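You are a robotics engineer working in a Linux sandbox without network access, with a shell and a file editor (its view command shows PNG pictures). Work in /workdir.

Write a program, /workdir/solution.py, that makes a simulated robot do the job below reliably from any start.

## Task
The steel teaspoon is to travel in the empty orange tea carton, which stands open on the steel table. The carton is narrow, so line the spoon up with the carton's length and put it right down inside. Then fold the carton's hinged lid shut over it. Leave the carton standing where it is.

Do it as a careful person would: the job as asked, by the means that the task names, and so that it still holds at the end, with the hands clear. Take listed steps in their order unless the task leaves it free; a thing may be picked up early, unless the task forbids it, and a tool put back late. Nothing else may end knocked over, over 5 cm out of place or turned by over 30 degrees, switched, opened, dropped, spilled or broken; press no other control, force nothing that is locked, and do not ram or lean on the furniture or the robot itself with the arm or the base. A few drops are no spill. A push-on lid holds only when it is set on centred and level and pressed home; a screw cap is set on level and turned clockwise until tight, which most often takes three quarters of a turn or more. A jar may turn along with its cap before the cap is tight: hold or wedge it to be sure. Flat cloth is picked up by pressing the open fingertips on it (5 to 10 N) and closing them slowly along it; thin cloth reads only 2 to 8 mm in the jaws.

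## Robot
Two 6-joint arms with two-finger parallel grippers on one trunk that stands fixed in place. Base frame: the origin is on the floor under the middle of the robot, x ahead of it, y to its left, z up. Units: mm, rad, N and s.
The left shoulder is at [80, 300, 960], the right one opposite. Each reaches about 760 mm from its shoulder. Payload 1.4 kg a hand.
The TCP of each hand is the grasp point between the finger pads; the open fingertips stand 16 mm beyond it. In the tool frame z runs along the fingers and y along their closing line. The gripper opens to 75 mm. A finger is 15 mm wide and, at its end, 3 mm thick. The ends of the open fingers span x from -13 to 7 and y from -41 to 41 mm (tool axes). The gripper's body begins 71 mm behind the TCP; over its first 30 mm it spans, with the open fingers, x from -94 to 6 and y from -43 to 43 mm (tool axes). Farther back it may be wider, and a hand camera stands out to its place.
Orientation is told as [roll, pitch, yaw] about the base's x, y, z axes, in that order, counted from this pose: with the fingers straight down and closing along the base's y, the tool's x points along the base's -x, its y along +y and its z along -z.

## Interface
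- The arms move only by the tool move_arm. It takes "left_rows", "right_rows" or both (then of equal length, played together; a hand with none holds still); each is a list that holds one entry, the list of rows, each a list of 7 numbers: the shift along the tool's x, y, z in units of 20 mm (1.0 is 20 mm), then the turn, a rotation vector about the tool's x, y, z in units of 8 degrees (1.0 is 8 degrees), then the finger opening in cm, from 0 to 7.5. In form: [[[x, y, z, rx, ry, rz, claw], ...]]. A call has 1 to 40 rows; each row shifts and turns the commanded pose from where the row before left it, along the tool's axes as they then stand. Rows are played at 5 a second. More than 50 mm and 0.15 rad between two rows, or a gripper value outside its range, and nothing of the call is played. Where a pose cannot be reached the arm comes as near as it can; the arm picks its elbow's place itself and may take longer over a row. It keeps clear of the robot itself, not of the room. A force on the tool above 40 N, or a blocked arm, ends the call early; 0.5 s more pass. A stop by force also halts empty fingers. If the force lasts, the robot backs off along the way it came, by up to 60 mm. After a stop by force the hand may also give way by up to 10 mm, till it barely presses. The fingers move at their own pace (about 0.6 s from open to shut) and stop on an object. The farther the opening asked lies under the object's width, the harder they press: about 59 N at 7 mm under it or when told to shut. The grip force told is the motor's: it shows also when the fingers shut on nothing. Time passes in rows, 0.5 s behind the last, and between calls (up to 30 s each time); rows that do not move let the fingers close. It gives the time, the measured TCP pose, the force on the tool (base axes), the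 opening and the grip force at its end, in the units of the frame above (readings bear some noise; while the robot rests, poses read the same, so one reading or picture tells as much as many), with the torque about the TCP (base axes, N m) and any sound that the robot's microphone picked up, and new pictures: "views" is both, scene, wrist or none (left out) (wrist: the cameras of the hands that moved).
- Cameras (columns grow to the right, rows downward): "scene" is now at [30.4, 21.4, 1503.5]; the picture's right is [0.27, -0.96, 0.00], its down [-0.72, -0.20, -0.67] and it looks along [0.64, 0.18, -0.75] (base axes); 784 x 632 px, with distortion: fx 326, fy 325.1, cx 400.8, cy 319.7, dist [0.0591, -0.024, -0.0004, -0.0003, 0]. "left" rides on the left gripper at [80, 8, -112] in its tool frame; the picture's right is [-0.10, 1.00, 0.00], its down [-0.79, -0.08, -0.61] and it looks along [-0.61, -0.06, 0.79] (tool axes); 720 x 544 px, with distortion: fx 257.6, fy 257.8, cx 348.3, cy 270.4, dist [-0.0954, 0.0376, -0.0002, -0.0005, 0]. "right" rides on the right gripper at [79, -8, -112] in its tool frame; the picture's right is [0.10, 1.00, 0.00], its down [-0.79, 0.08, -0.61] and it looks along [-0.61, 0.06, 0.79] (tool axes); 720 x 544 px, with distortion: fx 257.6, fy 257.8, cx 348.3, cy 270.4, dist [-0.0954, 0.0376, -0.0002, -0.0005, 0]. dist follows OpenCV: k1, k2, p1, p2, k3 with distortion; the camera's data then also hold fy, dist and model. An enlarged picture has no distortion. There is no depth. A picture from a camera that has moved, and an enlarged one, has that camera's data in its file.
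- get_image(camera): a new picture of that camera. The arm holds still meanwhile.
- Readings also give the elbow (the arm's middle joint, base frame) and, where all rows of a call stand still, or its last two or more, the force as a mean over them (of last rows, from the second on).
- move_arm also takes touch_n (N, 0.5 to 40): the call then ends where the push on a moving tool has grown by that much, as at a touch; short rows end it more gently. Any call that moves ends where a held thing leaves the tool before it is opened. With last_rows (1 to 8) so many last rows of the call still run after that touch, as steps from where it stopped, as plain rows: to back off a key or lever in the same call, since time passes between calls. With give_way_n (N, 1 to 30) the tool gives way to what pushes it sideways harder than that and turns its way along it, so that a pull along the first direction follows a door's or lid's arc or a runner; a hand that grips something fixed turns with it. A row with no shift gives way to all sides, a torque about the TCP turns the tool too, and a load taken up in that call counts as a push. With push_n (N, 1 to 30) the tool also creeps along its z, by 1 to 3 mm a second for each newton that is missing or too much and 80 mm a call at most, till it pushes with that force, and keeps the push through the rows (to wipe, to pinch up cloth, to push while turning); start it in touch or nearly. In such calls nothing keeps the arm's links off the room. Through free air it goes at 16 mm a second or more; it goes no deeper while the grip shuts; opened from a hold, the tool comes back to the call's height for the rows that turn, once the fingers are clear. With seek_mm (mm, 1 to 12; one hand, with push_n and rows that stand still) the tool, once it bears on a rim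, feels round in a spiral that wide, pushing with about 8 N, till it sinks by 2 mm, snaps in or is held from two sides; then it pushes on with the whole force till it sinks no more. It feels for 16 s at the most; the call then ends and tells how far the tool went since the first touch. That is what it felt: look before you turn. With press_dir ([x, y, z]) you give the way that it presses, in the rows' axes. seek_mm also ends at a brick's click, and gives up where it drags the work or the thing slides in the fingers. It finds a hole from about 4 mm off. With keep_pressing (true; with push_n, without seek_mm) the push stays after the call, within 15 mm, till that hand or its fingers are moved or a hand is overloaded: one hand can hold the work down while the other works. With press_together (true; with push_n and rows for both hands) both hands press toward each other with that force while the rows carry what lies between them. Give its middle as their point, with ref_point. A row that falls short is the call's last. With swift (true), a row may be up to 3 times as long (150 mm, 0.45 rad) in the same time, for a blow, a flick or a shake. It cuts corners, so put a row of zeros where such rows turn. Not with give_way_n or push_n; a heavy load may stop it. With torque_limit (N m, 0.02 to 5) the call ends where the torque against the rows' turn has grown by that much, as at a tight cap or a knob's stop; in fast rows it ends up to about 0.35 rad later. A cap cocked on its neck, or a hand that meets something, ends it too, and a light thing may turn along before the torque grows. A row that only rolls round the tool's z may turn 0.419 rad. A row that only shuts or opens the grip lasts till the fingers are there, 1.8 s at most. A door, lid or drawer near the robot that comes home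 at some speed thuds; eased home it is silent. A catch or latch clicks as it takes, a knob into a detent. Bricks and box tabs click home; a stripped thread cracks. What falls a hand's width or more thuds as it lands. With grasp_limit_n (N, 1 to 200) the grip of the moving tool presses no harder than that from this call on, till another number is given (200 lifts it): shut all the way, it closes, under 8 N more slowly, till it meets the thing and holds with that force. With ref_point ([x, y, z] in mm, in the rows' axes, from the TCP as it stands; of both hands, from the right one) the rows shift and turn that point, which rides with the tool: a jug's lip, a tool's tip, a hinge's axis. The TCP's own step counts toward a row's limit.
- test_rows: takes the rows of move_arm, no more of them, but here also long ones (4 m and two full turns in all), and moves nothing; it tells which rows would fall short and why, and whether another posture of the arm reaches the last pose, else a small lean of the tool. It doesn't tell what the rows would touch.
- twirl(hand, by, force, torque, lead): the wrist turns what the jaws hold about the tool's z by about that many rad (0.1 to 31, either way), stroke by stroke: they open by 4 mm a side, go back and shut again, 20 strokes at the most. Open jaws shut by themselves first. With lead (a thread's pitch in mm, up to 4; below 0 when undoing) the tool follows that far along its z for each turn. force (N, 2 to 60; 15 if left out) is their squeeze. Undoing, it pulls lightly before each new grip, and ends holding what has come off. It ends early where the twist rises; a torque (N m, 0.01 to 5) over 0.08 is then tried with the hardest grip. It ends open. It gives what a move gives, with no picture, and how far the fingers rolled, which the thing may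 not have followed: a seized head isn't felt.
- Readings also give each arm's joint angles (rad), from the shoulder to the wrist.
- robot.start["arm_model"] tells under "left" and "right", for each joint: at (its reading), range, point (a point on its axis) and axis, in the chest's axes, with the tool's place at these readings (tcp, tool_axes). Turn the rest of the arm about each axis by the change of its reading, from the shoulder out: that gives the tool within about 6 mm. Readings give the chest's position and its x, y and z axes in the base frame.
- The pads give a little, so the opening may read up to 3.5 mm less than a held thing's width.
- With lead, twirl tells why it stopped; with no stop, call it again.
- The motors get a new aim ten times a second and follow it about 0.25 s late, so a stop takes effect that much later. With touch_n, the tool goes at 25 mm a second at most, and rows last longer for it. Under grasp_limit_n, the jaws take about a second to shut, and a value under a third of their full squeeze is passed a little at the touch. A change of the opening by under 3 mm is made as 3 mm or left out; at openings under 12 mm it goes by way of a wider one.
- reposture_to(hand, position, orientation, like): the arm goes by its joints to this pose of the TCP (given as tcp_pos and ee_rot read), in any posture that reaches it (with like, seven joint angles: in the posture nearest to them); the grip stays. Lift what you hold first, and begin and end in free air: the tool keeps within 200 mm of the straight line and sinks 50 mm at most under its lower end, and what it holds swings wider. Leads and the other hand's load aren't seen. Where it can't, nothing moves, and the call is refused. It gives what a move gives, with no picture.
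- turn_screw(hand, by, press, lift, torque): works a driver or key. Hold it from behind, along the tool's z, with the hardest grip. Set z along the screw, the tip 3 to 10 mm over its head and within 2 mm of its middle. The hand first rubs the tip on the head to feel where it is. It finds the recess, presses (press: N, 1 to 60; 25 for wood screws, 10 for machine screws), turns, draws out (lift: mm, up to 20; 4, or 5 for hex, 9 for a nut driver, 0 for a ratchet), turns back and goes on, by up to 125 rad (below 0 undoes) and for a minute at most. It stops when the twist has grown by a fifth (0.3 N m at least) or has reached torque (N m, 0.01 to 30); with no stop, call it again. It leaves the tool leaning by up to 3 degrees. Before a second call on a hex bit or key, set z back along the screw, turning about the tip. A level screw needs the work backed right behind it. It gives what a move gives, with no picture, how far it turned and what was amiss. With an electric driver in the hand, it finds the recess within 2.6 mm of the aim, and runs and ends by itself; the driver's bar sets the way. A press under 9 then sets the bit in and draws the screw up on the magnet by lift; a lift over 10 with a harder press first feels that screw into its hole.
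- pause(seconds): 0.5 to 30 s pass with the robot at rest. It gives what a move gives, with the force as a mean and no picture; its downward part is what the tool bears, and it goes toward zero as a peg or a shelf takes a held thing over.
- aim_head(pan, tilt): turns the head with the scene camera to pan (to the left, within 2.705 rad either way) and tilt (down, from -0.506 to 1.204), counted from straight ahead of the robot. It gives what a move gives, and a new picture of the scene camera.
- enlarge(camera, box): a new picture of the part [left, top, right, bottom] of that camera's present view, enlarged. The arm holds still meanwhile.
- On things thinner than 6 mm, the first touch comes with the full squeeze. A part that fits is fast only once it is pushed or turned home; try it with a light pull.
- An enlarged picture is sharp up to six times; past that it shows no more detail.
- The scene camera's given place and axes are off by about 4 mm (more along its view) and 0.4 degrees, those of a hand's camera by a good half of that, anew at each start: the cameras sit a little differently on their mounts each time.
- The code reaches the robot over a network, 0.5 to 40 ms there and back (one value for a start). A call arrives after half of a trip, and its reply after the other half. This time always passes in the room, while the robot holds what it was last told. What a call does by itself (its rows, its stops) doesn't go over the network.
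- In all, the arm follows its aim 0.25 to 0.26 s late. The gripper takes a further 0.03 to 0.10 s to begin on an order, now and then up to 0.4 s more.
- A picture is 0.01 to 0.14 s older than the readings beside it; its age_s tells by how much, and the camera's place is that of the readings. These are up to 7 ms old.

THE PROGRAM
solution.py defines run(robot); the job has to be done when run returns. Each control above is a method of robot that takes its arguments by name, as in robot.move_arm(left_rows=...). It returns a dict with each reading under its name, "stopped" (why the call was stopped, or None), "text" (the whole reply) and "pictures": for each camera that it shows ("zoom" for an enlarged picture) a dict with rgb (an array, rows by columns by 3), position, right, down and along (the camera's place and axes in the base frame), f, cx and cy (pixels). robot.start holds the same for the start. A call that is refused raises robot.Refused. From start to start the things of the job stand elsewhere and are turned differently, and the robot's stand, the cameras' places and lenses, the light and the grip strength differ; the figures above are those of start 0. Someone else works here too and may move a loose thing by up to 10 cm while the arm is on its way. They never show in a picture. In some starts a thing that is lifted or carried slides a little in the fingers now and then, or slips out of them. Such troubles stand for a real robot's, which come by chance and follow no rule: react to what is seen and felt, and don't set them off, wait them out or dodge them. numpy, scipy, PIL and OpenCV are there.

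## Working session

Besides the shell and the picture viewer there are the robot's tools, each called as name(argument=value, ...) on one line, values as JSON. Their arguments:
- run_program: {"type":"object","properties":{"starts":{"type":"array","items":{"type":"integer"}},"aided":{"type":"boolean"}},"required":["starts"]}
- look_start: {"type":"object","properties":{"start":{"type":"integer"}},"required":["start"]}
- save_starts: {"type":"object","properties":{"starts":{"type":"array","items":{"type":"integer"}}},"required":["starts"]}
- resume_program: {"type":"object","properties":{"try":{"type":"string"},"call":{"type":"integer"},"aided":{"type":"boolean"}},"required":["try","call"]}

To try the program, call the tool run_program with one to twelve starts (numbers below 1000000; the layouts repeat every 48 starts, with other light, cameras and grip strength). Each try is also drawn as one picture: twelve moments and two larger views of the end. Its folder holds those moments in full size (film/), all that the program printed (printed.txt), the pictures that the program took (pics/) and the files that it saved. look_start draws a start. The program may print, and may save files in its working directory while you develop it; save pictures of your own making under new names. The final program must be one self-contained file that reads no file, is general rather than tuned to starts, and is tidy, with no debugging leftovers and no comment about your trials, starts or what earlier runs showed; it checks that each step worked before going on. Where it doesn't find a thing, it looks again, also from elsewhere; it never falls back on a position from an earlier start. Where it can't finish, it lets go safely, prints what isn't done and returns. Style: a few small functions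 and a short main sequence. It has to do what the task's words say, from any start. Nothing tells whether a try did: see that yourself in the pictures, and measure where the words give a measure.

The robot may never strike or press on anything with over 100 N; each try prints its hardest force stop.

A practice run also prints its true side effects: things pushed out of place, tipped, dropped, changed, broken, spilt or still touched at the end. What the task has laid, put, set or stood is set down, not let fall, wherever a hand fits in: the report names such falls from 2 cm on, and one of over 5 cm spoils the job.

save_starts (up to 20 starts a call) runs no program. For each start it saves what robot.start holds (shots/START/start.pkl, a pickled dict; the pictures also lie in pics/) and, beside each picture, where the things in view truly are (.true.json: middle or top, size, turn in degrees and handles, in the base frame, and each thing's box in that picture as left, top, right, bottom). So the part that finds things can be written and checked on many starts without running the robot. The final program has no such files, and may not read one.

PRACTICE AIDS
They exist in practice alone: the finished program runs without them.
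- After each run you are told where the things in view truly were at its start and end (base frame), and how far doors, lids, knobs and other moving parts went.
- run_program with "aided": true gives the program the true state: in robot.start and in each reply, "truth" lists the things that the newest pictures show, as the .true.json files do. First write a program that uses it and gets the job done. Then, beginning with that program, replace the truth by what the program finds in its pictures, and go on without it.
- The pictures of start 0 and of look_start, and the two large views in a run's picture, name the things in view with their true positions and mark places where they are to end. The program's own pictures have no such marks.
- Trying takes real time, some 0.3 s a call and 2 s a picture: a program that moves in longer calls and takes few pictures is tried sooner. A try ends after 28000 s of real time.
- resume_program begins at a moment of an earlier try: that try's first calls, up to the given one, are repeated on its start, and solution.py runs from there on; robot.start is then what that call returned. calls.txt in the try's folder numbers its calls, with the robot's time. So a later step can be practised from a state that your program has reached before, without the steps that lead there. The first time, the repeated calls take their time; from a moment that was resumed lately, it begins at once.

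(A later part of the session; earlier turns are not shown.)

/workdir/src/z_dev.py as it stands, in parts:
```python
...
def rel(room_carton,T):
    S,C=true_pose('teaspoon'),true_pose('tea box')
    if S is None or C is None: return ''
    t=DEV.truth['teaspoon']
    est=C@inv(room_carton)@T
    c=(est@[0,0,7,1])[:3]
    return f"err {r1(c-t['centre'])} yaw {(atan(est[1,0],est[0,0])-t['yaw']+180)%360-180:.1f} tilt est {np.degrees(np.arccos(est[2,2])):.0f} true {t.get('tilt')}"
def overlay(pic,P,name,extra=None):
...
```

```bash
cd /workdir && grep -v ' mv ' runs/022_start39/log.txt | grep -v -e '\] sight' -e 'dir '  | sed 's/tilt est//; s/spoon //; s/\[0\.[0-9]*\(, 0\.[0-9]*\)*\] //' | cut -c1-170 > /tmp/l.txt; head -40 /tmp/l.txt; echo ...; tail -32 /tmp/l.txt
```

```text
[4] carton o01 q0.90 lid 105.0 [635.5, 41.4, 900.0] [1.7, 0.3, -4.0, 0.0, 0.0, -0.0]
[32] carton o08 q0.89 lid 105.0 [635.5, 41.4, 900.1] [1.6, 0.3, -3.9, 0.0, 0.0, -0.0]
[34] head o09 q0.61 [766.2, -134.1] err [-0.4, 1.1, -0.0] yaw 0.5  3 true 0
[34] STAGE 99 r f180 s-56 p-48 l-14 k0
[39] wrist o11 q0.88 [763.9, -136.6] err [-2.7, -1.5, 1.7] yaw 0.4  2 true 0
[39] ease 23 lean -14
[47] touch [-0.2, -0.6, -0.6] tool axes [0.4, -0.2, 0.5, -0.0, -0.0, 0.0]
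[51] touch [-0.1, -0.6, -0.6] tool axes [-0.2, -0.0, 1.2, -0.0, -0.2, 0.1]
[53] width 0.0
[53] ! the was not caught
[56] carton o12 q0.90 lid 105.0 [635.5, 41.4, 900.0] [1.6, 0.3, -4.0, 0.0, 0.0, -0.0]
[58] head o13 q0.70 [767.6, -134.6] err [-0.0, 1.5, -0.0] yaw 0.1  2 true 0
[58] STAGE 119 r f180 s-56 p-48 l-14 k0
[63] wrist o15 q0.88 [765.8, -136.5] err [-1.8, -0.5, 1.2] yaw 0.0  2 true 0
[63] ease 44 lean -14
[71] touch [4.1, -0.3, -1.0, -0.7] tool axes [-0.3, -0.2, 1.4, 0.0, -0.4, -0.1]
[75] touch [-0.0, -0.0, -0.3] tool axes [-0.9, 0.4, 1.4, -0.0, -0.4, 0.0]
[77] width 0.0
[77] ! the was not caught
[80] carton o16 q0.90 lid 105.0 [635.5, 41.4, 900.1] [1.7, 0.3, -3.9, 0.0, 0.0, -0.0]
[82] head o17 q0.67 [768.4, -135.8] err [0.3, 1.3, -0.0] yaw 0.7  11 true 13
[82] STAGE 139 r f180 s-56 p-48 l-14 k0
[87] wrist o19 q0.87 [768.4, -137.7] err [0.1, -0.2, 0.7] yaw 0.3  15 true 13
[87] ease 65 lean -21
[96] touch [1.4, -1.1, -0.9, -1.2] tool axes [0.2, 0.3, 1.6, 0.1, -0.0, 0.1]
[100] touch [0.2, -0.9, -1.0] tool axes [-0.3, 0.4, 1.8, 0.0, -0.2, 0.0]
[102] width 0.0
[102] ! the was not caught
[105] carton o20 q0.90 lid 105.0 [635.5, 41.4, 900.1] [1.6, 0.3, -3.9, 0.0, 0.0, -0.0]
[107] head o21 q0.72 [769.1, -137.3] err [0.6, 1.6, 0.0] yaw 0.5  0 true 0
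[107] STAGE 160 r f180 s-56 p-48 l-14 k0
[112] wrist o23 q0.88 [766.4, -140.3] err [-2.2, -1.2, 1.7] yaw 0.4  2 true 0
[112] ease 84 lean -14
[121] touch [4.0, -0.5, -0.5, -0.8] tool axes [0.1, -0.1, 1.2, -0.1, 0.0, -0.1]
[125] touch [-0.1, -0.3, -0.4] tool axes [-0.6, -0.1, 1.3, 0.1, -0.1, -0.0]
[127] width 0.0
[127] ! the was not caught
[130] carton o24 q0.89 lid 105.0 [635.4, 41.4, 900.1] [1.6, 0.2, -3.9, 0.0, 0.0, -0.0]
[132] head o25 q0.75 [771.8, -139.1] err [0.3, 0.8, -0.0] yaw -0.4  0 true 0
[132] STAGE 186 r f180 s-56 p-48 l-14 k0
...
[352] 0 [54.0, -4.0, 57.0, 65.0, -6.0, 0.0] clear [6.0, 17.0, 19.0, 19.0, 19.0, 21.0, 30.0]
[353] STOP stopped in row 26 (right hand): the held thing left the tool; the commanded pose is now the measured one
[353] ! the slipped
[356] carton o58 q0.88 lid 105.0 [647.2, 46.9, 900.0] [1.1, 0.3, -4.0, 0.0, 0.0, 0.3]
[358] head o59 q0.87 [592.9, 164.0] err [0.6, -0.9, -0.0] yaw -0.7  176 true 176
[358] PICK 60 l f0 s-55 p-24 l7 k0
[363] wrist o61 q0.88 [594.0, 164.6] err [1.1, -0.3, -0.3] yaw -0.4  176 true 176
[363] ease 20 lean 7
[371] touch [-0.4, -0.5, -0.7] tool axes [-0.6, -0.0, 0.5, -0.6, 0.5, -0.5]
[373] width 8.6
[376] hold o62 q0.87 w 8.6 [2.1, 1.3, 2.0, 5.1, -1.0, -1.3] nominal err [2.7, -0.1, 0.6] yaw -2.0  176 true 171 | fit err [2.5, -2.2, -2.4] yaw -0.6 tilt est 171 true 171
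[376] DIP 57/3
[376] 180 [62.0, -11.0, -58.0, 65.0, 4.0, 0.0] clear [6.0, 10.0, 14.0, 15.0, 16.0, 19.0, 25.0]
[380] hold o63 q0.80 w 7.7 [-1.1, -1.3, -1.9, 1.5, -3.4, 0.4] nominal err [5.9, -1.9, -2.7] yaw 8.8  93 true 93 | fit err [6.1, -3.7, -2.4] yaw 1.9 tilt est 91 true 93
[386] new orange 0
[391] new orange 0
[396] new orange 0
[400] new orange 0
[403] in o65 err [4.8, 0.3, -3.5] yaw 3.3  102 true 104
[403] in [-31.0, -16.0, 74.0] 104
[407] in [-23.0, -9.0, 65.0] 114
[416] carton o66 q0.84 lid 105.0 [646.1, 42.2, 900.9] [1.8, -0.9, -3.1, 0.0, 0.0, -0.1]
[416] inside view 3
[421] wrist o67 q0.88 [634.4, 40.0] err [-0.3, -0.7, -4.0] yaw 1.6  15 true 176
[421] fold l 36 [-44.0, 43.0, 104.0, 16.0, -23.0, 18.0, 18.0, 8.0]
[421] fold r 40 [46.0, 43.0, 104.0, -7.0, 30.0, 27.0, 10.0, 11.0]
[421] FOLD l 36
[428] new orange 0
[440] touch [-0.1, -0.2, -0.7] tool axes [-1.7, 1.8, 2.3, 0.5, -0.6, 0.7]
[444] carton o68 q0.79 lid 0.0 [644.9, 40.3, 902.3] [1.7, -1.0, -1.7, 0.0, 0.0, -0.0]
[444] DONE lid 0.0
[444] cpu 134 calls 444
```

```bash
cd /workdir && wc -l src/*.py && cat build.py && cat src/a_geo.py
```

```text
  216 src/a_geo.py
  266 src/b_vis.py
  118 src/c_arm.py
  281 src/d_plan.py
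  364 src/e_task.py
   74 src/z_dev.py
 1319 total
import sys,glob
parts=[open(f).read() for f in sorted(glob.glob('src/[a-y]_*.py'))]
s=''.join(parts)
if sys.argv[1:]==['final']: s=''.join(l for l in s.splitlines(True) if not l.rstrip().endswith('# dev'))
else: s+=open('src/z_dev.py').read()+''.join(open(f).read() for f in sys.argv[1:])
open('solution.py','w').write(s);compile(s,'solution.py','exec');print(len(s.splitlines()),'lines')
"""Put the teaspoon down inside the open tea carton and fold the carton's lid shut.

Lengths are in mm and angles in degrees. A pose is a 4 x 4 matrix, or a stack of them.
The carton's frame lies in the middle of its bottom, x along its length, the hinge at +y.
The spoon's frame lies under its middle, x toward the bowl.
"""
from collections import namedtuple
from contextlib import suppress
from itertools import product

import cv2
import numpy as np
from numpy.linalg import inv, norm
from scipy.optimize import least_squares
from scipy.spatial.transform import Rotation

TABLE = 904.0                       # height of the table top
RIM, FLOOR = 100.0, 4.0             # the carton's rim and inner floor, above the table
LID_OPEN = 105.0
PARKED = np.array([0, -14, 74, 80, 0, 0.0])
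WIDE, NARROW, LOOSE, SHUT = 40.0, 22.0, 16.0, 0.0       # finger openings
HOVER = 65.0
RANDOM = np.random.default_rng(0)

Grip = namedtuple('Grip', 'along pitch facing lean skew', defaults=(0, 0))


class Setback(Exception):
    """A step did not work out."""


class Slip(Setback):
    """The spoon has slipped in the fingers, or out of them."""


# ---------------------------------------------------------------- poses and searching

def cos(angle):
    return np.cos(np.radians(angle))


def sin(angle):
    return np.sin(np.radians(angle))


def atan(y, x):
    return np.degrees(np.arctan2(y, x))


def over(value):
    return np.maximum(value, 0)


def pose(axes=np.eye(3), place=(0, 0, 0)):
    T = np.zeros(np.broadcast_shapes(np.shape(axes)[:-2], np.shape(place)[:-1]) + (4, 4))
    T[..., :3, :3], T[..., :3, 3], T[..., 3, 3] = axes, place, 1
    return T


def shift(x=0, y=0, z=0):
    return pose(place=np.stack(np.broadcast_arrays(x, y, z), -1))


def turn(axis, angle):
    i, j = {'x': (1, 2), 'y': (2, 0), 'z': (0, 1)}[axis]
    T, c, s = shift(np.zeros(np.shape(angle))), cos(angle), sin(angle)
    T[..., i, i], T[..., i, j], T[..., j, i], T[..., j, j] = c, -s, s, c
    return T


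def twist(v):
    """The pose of a shift and a rotation vector."""
    return pose(Rotation.from_rotvec(v[..., 3:6], degrees=True).as_matrix(), v[..., :3])


def step(A, B):
    """The shift and the rotation vector from pose A to pose B, in A's axes."""
    T = inv(A) @ B
    return np.concatenate([T[..., :3, 3], Rotation.from_matrix(T[..., :3, :3]).as_rotvec(degrees=True)], -1)


def on_table(x, y, yaw):
    return shift(x, y, TABLE) @ turn('z', yaw)


def levelled(T):
    return on_table(T[0, 3], T[1, 3], atan(T[1, 0], T[0, 0]))


def apply(T, points):
    return points @ np.swapaxes(T[..., :3, :3], -1, -2) + T[..., None, :3, 3]


def apart(A, B):
    """How far the ends of a thing move from pose A to pose B."""
    ends = np.array([[70.0, 0, 0], [-70, 0, 0]])
    return norm(apply(A, ends) - apply(B, ends), axis=-1).max(-1)


def trace(corners, spacing):
    """Points along a line through these corners, and the line's direction at each."""
    points, ways = [], []
    for a, b in zip(np.array(corners[:-1], float), np.array(corners[1:], float)):
        n = max(1, round(norm(b - a) / spacing))
        points += [a + (b - a) * (k + 0.5) / n for k in range(n)]
        ways += [(b - a) / norm(b - a)] * n
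    return np.array(points), np.array(ways)


def evolve(cost, low, high, first=800, rounds=25, size=120):
    """Differential evolution: the best parameters within the bounds, and their cost."""
    X = RANDOM.uniform(low, high, (first, len(low)))
    C = cost(X)
    for _ in range(rounds):
        best = np.argsort(C)[:30]
        X, C = X[best], C[best]
        a, b, c = RANDOM.integers(0, [[12], [30], [30]], (3, size))
        new = np.clip(X[a] + RANDOM.uniform(0.2, 1, (size, 1)) * (X[b] - X[c]), low, high)
        X, C = np.vstack([X, new]), np.r_[C, cost(new)]
    return X[C.argmin()], C.min()


# ---------------------------------------------------------------- shapes

SPOON_X = np.array([-70, -68.5, -65, -50, -30, -10, 10, 20, 24, 28, 34, 43, 52, 60, 66, 69, 70])
SPOON_Y = np.array([0, 3.2, 4.6, 4.5, 4.1, 3.1, 2.1, 2.4, 4, 9, 12.8, 14.6, 13.7, 10.7, 6.3, 3, 0])


def spoon_height(x):
    return np.interp(x, [-70, -50, -30, -10, 10, 20, 28, 45, 70], [2, 1.3, 3.3, 7.2, 12, 12, 9.5, 8, 9.5])


SPOON_SIDE = np.stack([SPOON_X, SPOON_Y, spoon_height(SPOON_X)], 1)
SPOON_OUTLINE = trace(np.vstack([SPOON_SIDE, SPOON_SIDE[-2::-1] * [1, -1, 1]]), 2.5)
SPOON_POINTS = np.vstack([trace(SPOON_SIDE[[0, 4, 6, 9]] * [1, 0, 1], 7)[0], SPOON_SIDE[[0, -1]],
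                          SPOON_SIDE[9:15], SPOON_SIDE[9:15] * [1, -1, 1], [[45, 0, 0], [58, 0, 3]]])
UPRIGHT, UPTURNED = pose(), shift(z=8) @ turn('y', 3.7) @ turn('x', 180) @ shift(z=-7)     # how the spoon can rest


def carton_faces(lid):
    """Four walls, the lid and its tab: a corner and two sides, whose cross product points outward."""
    corner, (x, y, z) = np.array([-75, -29, 0.0]), np.diag([150, 58, RIM])
    hinge, up = corner + y + z + [0, 0, 0.5], np.array([0, -cos(lid), sin(lid)])
    return np.array([[corner, x, z], [corner + y, z, x], [corner, z, y], [corner + x, y, z],
                     [hinge, 58 * up, x], [hinge + 58 * up + [46, 0, 0], 11 * up, [70, 0, 0]]])


def carton_points(lid):
    """Points along the carton's rim, its upright edges and the outline of its lid."""
    *_, (hinge, up, x), (root, tab, wide) = carton_faces(lid)
    ends = [(-75, 29), (-75, -29), (75, -29), (75, 29)]
    return np.vstack([trace([(*end, RIM) for end in ends + ends[:1]], 6)[0],
                      trace([hinge, hinge + up, root + tab, root + tab + wide, hinge + up + x, hinge + x], 8)[0],
                      [(*end, z) for end in ends for z in range(20, 101, 16)], [hinge + up, hinge + up + x]])


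def carton_distance(points, lid):
    """From points in the carton's frame to its walls and lid."""
    x, y, z = np.moveaxis(points, -1, 0)
    dx, dy = abs(x) - 74, abs(y) - 28
    ring = np.hypot(over(dx), over(dy)) + over(-np.maximum(dx, dy))
    along, off = (29 - y) * cos(lid) + (z - RIM) * sin(lid), (y - 29) * sin(lid) + (z - RIM) * cos(lid)
    return np.minimum(np.hypot(ring, over(z - RIM)), np.sqrt(over(dx)**2 + over(abs(along - 30) - 30)**2 + off**2)) - 1


def hand_distance(points, opening):
    """From points in the tool's frame to the fingers, the gripper's body and the wrist."""
    x, y, z, most = points[..., 0], abs(points[..., 1]), points[..., 2], np.maximum
    back = most(np.minimum(0.95 * z - 19, 2.2 * z + 25), -94)
    outer = opening / 2 + np.minimum(most(5.4 - 0.18 * z, 2 - 0.42 * z), 24)
    finger = most(most(abs(z + 28) - 44, most(x - 6, 0.7 * (back - x))), most(opening / 2 - y, 0.93 * (y - outer)))
    body = most(most(abs(x + 44) - 50, y - 43), abs(z + 78) - 15)
    wrist = most(np.hypot(x + 44, y) - np.where(z > -145, 31, 45), abs(z + 190) - 100)
    return np.minimum(np.minimum(finger, body), wrist)


def hand_balls(opening):
    """Balls (x, y, z, radius) at the corners of the hand, the four at the fingertips first."""
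    w = opening / 2
    half = [(6, w + 2.5, 16, 0), (-4, w + 2.5, 16, 0), (6, w + 4.5, 4, 0), (-16, w + 4.5, 4, 0),
            (6, w + 7.5, -13, 0), (-31, w + 7.5, -13, 0), (6, w + 24, -51, 0), (-94, w + 24, -51, 0),
            (6, 43, -71, 0), (-94, 43, -71, 0), (-94, 43, -90, 0), (85, 8, -121, 21), (50, 8, -121, 12),
            (15, 8, -121, 12), (-44, 0, -166, 48), (-44, 0, -210, 45)]
    return np.array([(x, side * y, z, r) for x, y, z, r in half for side in (1, -1)])


SHUT_FINGERS = np.vstack([np.linspace(*hand_balls(SHUT)[[k, k + 8], :3], 16) for k in range(4)])


# ---------------------------------------------------------------- kinematics

UPPER_ARM, FOREARM, FOREARM_SET = 264.0, np.hypot(245, 60), atan(60, 245)


def links(shoulder, q):
    """Poses of the elbow, the wrist and the tool for joint angles q."""
    yaw, lift, bend, pitch, side, roll = np.moveaxis(q, -1, 0)
    elbow = shift(*shoulder) @ turn('z', yaw) @ shift(20) @ turn('y', lift) @ shift(z=UPPER_ARM)
    wrist = elbow @ turn('y', bend) @ shift(-60, 0, 245)
    tool = wrist @ turn('y', pitch) @ shift(z=74.1) @ turn('x', side) @ turn('z', roll) @ shift(44, 0, 166.2)
    return elbow, wrist, tool


def joint_angles(shoulder, T, least_bend=FOREARM_SET):
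    """Joint angles for a tool pose; out of reach, the elbow's angle runs under the least bend."""
    centre = (T @ [-44, 0, -166.2, 1])[..., :3] - shoulder
    yaw = atan(centre[..., 1], centre[..., 0])
    z = (turn('z', -yaw) @ T)[..., :3, 2]
    down, side = 180 - atan(z[..., 0], -z[..., 2]), atan(-z[..., 1], np.hypot(z[..., 0], z[..., 2]))
    x = (turn('x', -side) @ turn('y', -down) @ turn('z', -yaw) @ T)[..., :3, 0]
    out, up = norm(centre[..., :2], axis=-1) - 20 - 74.1 * sin(down), centre[..., 2] - 74.1 * cos(down)
    c, most = (out**2 + up**2 - UPPER_ARM**2 - FOREARM**2) / (2 * UPPER_ARM * FOREARM), cos(least_bend - FOREARM_SET)
    bend = np.degrees(np.arccos(np.clip(c, -1, most)))
    lift = atan(out, up) - atan(FOREARM * sin(bend), UPPER_ARM + FOREARM * cos(bend))
    bend = bend + FOREARM_SET
    return np.stack([yaw, lift, bend - 150 * over(c - most), down - lift - bend, side, atan(x[..., 1], x[..., 0])], -1)
```

```bash
cd /workdir && cat src/b_vis.py
```

```text
# ---------------------------------------------------------------- pictures

GRID = np.stack(np.meshgrid(np.arange(200, 900, 2.0), np.arange(-560, 560, 2.0), TABLE + 5, indexing='ij'), -1)[:, :, 0]


def camera(pic):
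    return pose(np.stack([pic['right'], pic['down'], pic['along']], 1), pic['position'])


def project(pic, points):
    local = apply(inv(camera(pic)), points)
    x, y = np.moveaxis(np.clip(local[..., :2] / np.maximum(local[..., 2:], 1e-3), -2.5, 2.5), -1, 0)
    k1, k2, p1, p2, k3 = pic.get('dist', np.zeros(5))
    r = x * x + y * y
    gain = 1 + r * (k1 + r * (k2 + r * k3))
    x, y = x * gain + 2 * p1 * x * y + p2 * (r + 2 * x * x), y * gain + p1 * (r + 2 * y * y) + 2 * p2 * x * y
    return np.stack([pic['f'] * x + pic['cx'], pic.get('fy', pic['f']) * y + pic['cy']], -1)


def sample(image, pixels):
    flat = pixels.reshape(-1, pixels.shape[-2], 2).astype(np.float32)
    return cv2.remap(image, flat, None, cv2.INTER_LINEAR).reshape(pixels.shape[:-1] + image.shape[2:])


def blur(image, sigma):
    return cv2.GaussianBlur(image.astype(np.float32), (0, 0), sigma)


def tones(pic):
    """Log brightness, with the colours stressed."""
    light = np.log(blur(pic['rgb'], 0.8) + 25)
    return 2 * light - light.mean(2, keepdims=True)


def orange(pic):
    r, g, b = np.moveaxis(blur(pic['rgb'], 1), -1, 0)
    total = r + g + b + 30
    return np.clip((r - g) / total * 10 - 0.8, 0, 1) * np.clip((g - b) / total * 25, 0, 1)


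def new_orange(before, now, carton):
    """How many pixels near the carton are orange that were not in an earlier picture from the same place."""
    left, top, right, bottom = box_round(now, apply(carton, carton_points(LID_OPEN)), 100)
    fresh = (orange(now) > 0.7) & (cv2.dilate(orange(before), np.ones((5, 5))) < 0.4)
    return cv2.erode(fresh.astype(np.uint8), np.ones((3, 3)))[top:bottom, left:right].sum()


def edge_field(image, sigma):
    """Strength and doubled direction of the edges."""
    gx, gy = (cv2.Sobel(image, -1, *order, scale=1 / 8) for order in ((1, 0), (0, 1)))
    xx, xy, yy = (gx * gx).mean(2), (gx * gy).mean(2), (gy * gy).mean(2)
    return blur(np.stack([xx - yy, 2 * xy], -1) / (xx + yy + 0.012**2)[..., None], sigma)


def behind_carton(eye, points, lid):
    """Which points the carton hides from the eye, all in the carton's frame."""
    hidden, ray = np.zeros(points.shape[:-1], bool), points - eye
    for corner, a, b in carton_faces(lid):
        t = ((corner - eye) @ np.cross(a, b)) / (ray @ np.cross(a, b) + 1e-9)
        hit = eye + t[..., None] * ray - corner
        inside = (abs(hit @ a / (a @ a) - 0.5) < 0.5) & (abs(hit @ b / (b @ b) - 0.5) < 0.5)
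        hidden |= inside & (t > 0) & ((1 - t) * norm(ray, axis=-1) > 1.5)
    return hidden


def in_sight(pic, points, carton=None):
    """Which points lie in the picture, hidden neither by the camera's own hand nor by the carton."""
    pixels, eye = project(pic, points), pic['position']
    seen = ((pixels > 4) & (pixels < np.array(pic['rgb'].shape[1::-1]) - 4)).all(-1)
    if 'tool' in pic:
        local, start = apply(inv(pic['tool']), points), apply(inv(pic['tool']), eye[None])
        length = norm(local - start, axis=-1, keepdims=True)
        for way in range(50, 170, 5):
            seen &= hand_distance(start + (local - start) * np.minimum(way, length - 8) / length, pic['opening']) > 2
    if carton is not None:
        seen &= ~behind_carton(apply(inv(carton), eye[None])[0], apply(inv(carton), points), LID_OPEN)
    return seen


def normals(pic, T, points, ways):
    pixels = project(pic, apply(T, points))
    along = project(pic, apply(T, points + ways)) - pixels
    return pixels, along[..., ::-1] * [-1, 1] / (norm(along, axis=-1, keepdims=True) + 1e-9)


def edge_match(pic, field, T, points, ways):
    """How well the picture's edges run along a model's, at each of its points."""
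    pixels, across = normals(pic, T, points, ways)
    f, u, v = sample(field, pixels), across[..., 0], across[..., 1]
    return f[..., 0] * (u * u - v * v) + f[..., 1] * 2 * u * v


def snap(pic, image, place, x, span, points, ways, reach):
    """Pull the pose place(x) onto the edges within reach pixels; also tells which points have met one."""
    pixels, across = normals(pic, place(x), points, ways)
    offsets = np.arange(-reach - 1, reach + 1.1, 0.5)
    line = pixels[:, None] + across[:, None] * offsets[:, None]
    profile = sum(sample(image, line + k * across[:, None, ::-1] * [1, -1]) for k in (-2, 0, 2)) / 3
    slope = norm(profile[:, 2:] - profile[:, :-2], axis=-1) / 3**0.5
    left, mid, right, offsets = slope[:, :-2], slope[:, 1:-1], slope[:, 2:], offsets[2:-2]
    peaks = (mid >= left) & (mid >= right)
    best = np.arange(len(points)), (peaks * mid / (mid + 0.02) * np.exp(-0.5 * (offsets / reach)**2)).argmax(1)
    fine = 0.25 * np.clip((left - right) / (left - 2 * mid + right - 1e-9), -1, 1)
    found = pixels + across * (offsets + fine)[best][:, None]
    weight = (peaks * np.clip(mid / 0.012 - 0.3, 0, 1))[best]

    def miss(x):
        return ((project(pic, apply(place(x), points)) - found) * across).sum(1)

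    x = least_squares(lambda x: np.r_[miss(x) * weight, x / span], x, bounds=(-1.3 * span, 1.3 * span), loss='cauchy',
                      f_scale=max(0.7, reach / 4), x_scale=span, max_nfev=8).x
    return x, weight * (abs(miss(x)) < 1.3)


# ---------------------------------------------------------------- seeing the carton

def carton_look(pic, T, lid):
    """The carton's visible edges, and spots on its faces with +1 for orange outside and -1 for inside."""
    eye, edges, spots, signs = apply(inv(T), pic['position'][None])[0], {}, [], []
    patch = np.stack(np.meshgrid(*[np.linspace(0.06, 0.94, 7)] * 2), -1).reshape(-1, 2)
    for k, (corner, a, b) in enumerate(carton_faces(lid)):
        outside = (eye - corner) @ np.cross(a, b) > 0
        for start, way in ((corner, a), (corner, b), (corner + a, b), (corner + b, a)):
            if outside or min(start[2], start[2] + way[2]) >= RIM:
                edges[tuple(np.round(start / 2 + way / 4))] = trace([start, start + way], 4)
        if k < 5:
            spots.append(corner + patch @ [a, b])
            signs.append(np.full(len(patch), 1 if outside else -1))
    (points, ways), spots = map(np.vstack, zip(*edges.values())), np.vstack(spots)
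    a, b = (in_sight(pic, apply(T, p)) & ~behind_carton(eye, p, lid) for p in (points, spots))
    return points[a], ways[a], spots[b], np.concatenate(signs)[b]


def carton_mismatch(pic):
    """A function that rates carton poses against the picture, lower being better."""
    field, colour = edge_field(tones(pic), 2.5), blur(orange(pic), 2)

    def mismatch(T, points, ways, spots, signs):
        if min(len(points), len(spots)) < 40:
            return np.zeros(T.shape[:-2])
        paint = (sample(colour, project(pic, apply(T, spots))) - 0.5) * signs
        return -edge_match(pic, field, T, points[::2], ways[::2]).mean(-1) - 0.5 * paint.mean(-1)
    return mismatch


def fit_carton(pic, place, span, lid=LID_OPEN):
    """The carton's pose place(x) with x within the span, and the share of its edges that were found."""
    image, mismatch, look = tones(pic), carton_mismatch(pic), carton_look(pic, place(0 * span), lid)
    x, _ = evolve(lambda X: mismatch(place(X), *look), -span, span, 1500, 16)
    for reach in (6, 4, 3, 2):
        points, ways, _, _ = carton_look(pic, place(x), lid)
        if len(points) < 40:
            return place(x), 0.0
        x, met = snap(pic, image, place, x, span, points, ways, reach)
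    return place(x), met.mean()


def guess_carton(pic, lid):
    """The carton's rough pose anywhere on the table, found round the largest orange patch."""
    patch = blur(sample(orange(pic), project(pic, GRID + [0, 0, 45])), 20)
    x, y, _ = GRID[np.unravel_index(patch.argmax(), patch.shape)]
    mismatch, tries = carton_mismatch(pic), []
    for yaw in range(0, 360, 20):
        look = carton_look(pic, on_table(x, y, yaw), lid)
        tries.append(evolve(lambda X: mismatch(on_table(*X.T), *look),
                            [x - 90, y - 90, yaw - 12], [x + 90, y + 90, yaw + 12], 800, 8))
    return on_table(*min(tries, key=lambda found: found[1])[0])


def lid_angle(pic, carton):
    mismatch, angles = carton_mismatch(pic), np.arange(0, LID_OPEN + 1, 1.5)
    _, y, z = apply(inv(carton), pic['position'][None])[0]
    edge_on = np.exp(-(sin(angles - atan(z - RIM, 29 - y)) / 0.12)**2)
    angle = angles[np.argmin([mismatch(carton, *carton_look(pic, carton, lid)) for lid in angles] + 0.15 * edge_on)]
    return LID_OPEN if angle > LID_OPEN - 6 else angle


# ---------------------------------------------------------------- seeing the spoon and the fingers

def roughness(pic, carton):
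    """Top view of the table: 0 where it is bare, 1 at edges and things, and 0.5 where it is not seen."""
    light = np.log(pic['rgb'].mean(2) + 25)
    detail = sample(blur(abs(blur(light, 0.7) - blur(light, 1.6)), 0.7), project(pic, GRID))
    seen = in_sight(pic, GRID, carton)
    grain = np.percentile(detail[seen], 25) if seen.any() else 0
    return np.where(seen, 1 - np.exp(-(over(detail - grain) / (2.5 * grain + 0.003))**2), 0.5).astype(np.float32)


def bare_table(rough, room):
    """Top view of the distance to the nearest edge or other thing, on the piece of table round the carton."""
    local = apply(inv(room.spoon), GRID)
    own = np.hypot(over(abs(local[..., 0]) - 65), local[..., 1]) < 30
    _, marks, sizes, _ = cv2.connectedComponentsWithStats(((rough > 0.35) & ~own).astype(np.uint8))
    clear = (marks == 0) | (sizes[marks, cv2.CC_STAT_AREA] < 25)
    bare = 2 * cv2.distanceTransform(clear.astype(np.uint8), cv2.DIST_L2, 5)
    _, pieces = cv2.connectedComponents((bare > 18).astype(np.uint8))
    near = off_line(GRID, room.carton[:3, 3], room.spoon[:3, 3]) < 90
    return bare * (pieces == np.bincount(pieces[near & (bare > 18)], minlength=1).argmax())


def guess_spoons(rough, count):
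    """Poses of the most spoon-like marks in the top view."""
    cells, yaws = np.stack(np.meshgrid(*[np.arange(-100, 101, 2.0)] * 2, indexing='ij'), -1), range(0, 360, 6)
    scores = []
    for yaw in yaws:
        x, y = np.moveaxis(cells @ turn('z', yaw)[:2, :2], -1, 0)
        off = np.maximum(abs(y) - np.interp(x, SPOON_X, SPOON_Y), abs(x) - 70)
        on, round_it = off < 1, abs(off - 19) < 7
        scores.append(cv2.filter2D(rough, -1, on / on.sum() - round_it / round_it.sum()))
    best, yaw = np.max(scores, 0), np.array(yaws)[np.argmax(scores, 0)]
    for _ in range(count):
        cell = np.unravel_index(best.argmax(), best.shape)
        yield on_table(*GRID[cell][:2], yaw[cell])
        best[norm(GRID - GRID[cell], axis=-1) < 70] = -1


def fit_spoon(pic, place, span, carton=None):
    """The spoon's pose place(x) with x within the span, and the share of its outline that was found."""
    image = tones(pic)
    if 'tool' in pic:                   # from close by, the spoon's blurred mirror image in the steel would mislead
        image -= 0.8 * blur(image, 3)
    field, x = edge_field(image, 2), 0 * span

    def outline(x):
        seen = in_sight(pic, apply(place(x), SPOON_OUTLINE[0]), carton)
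        return SPOON_OUTLINE[0][seen], SPOON_OUTLINE[1][seen]

    def mismatch(X):
        match = edge_match(pic, field, place(X), points, ways)
        beyond = edge_match(pic, field, place(X), points + 2.5 * np.cross([0, 0, 1], ways), ways)
        return np.average(0.7 * over(beyond) - match, axis=-1, weights=1 + 4 * abs(ways[:, 1]))

    for reach in (4, 3, 2):
        points, ways = outline(x)
        if len(points) < 30:
            return place(x), 0.0
        if reach == 4:
            x, _ = evolve(mismatch, -span, span, 4000, 16)
            points, ways = outline(x)
        x, met = snap(pic, image, place, x, span, points, ways, reach)
    return place(x), np.average(met, weights=1 + 4 * abs(ways[:, 1]))


def fit_fingers(pic, tool, opening):
    """By what shift the fingers appear off the tool's pose in their own camera's picture."""
    edge = np.array([(6.8, 20.9, -45.9), (6.8, 15.4, -32.9), (6.8, 7.3, -13.9), (6.8, 2.3, 13.3), (6.8, -0.3, 13.3),
                     (-3.2, -0.5, 13.3), (-30.2, 0.9, -13.9), (-49.2, 2.8, -32.9)]) + [0, opening / 2, 0]
    points, ways = map(np.vstack, zip(trace(edge, 2), trace(edge * [1, -1, 1], 2)))
    field, span = edge_field(tones(pic), 1), np.full(3, 8.0)

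    def place(x):
        return tool @ shift(*x.T)

    x, _ = evolve(lambda X: -edge_match(pic, field, place(X), points, ways).mean(-1), -span, span, rounds=10)
    x, met = snap(pic, tones(pic), place, x, span, points, ways, 2)
    return shift(*x * (met.mean() > 0.6))


def box_round(pic, points, margin):
    """The part of the picture that holds these points with some millimetres to spare."""
    around = np.vstack([np.eye(3), -np.eye(3)])[:, None] * margin
    pixels, size = project(pic, (points + around).reshape(-1, 3)), np.array(pic['rgb'].shape[1::-1])
    low = np.clip(pixels.min(0), 0, size - 40)
    return [int(v) for v in (*low, *np.clip(pixels.max(0), low + 40, size))]
```

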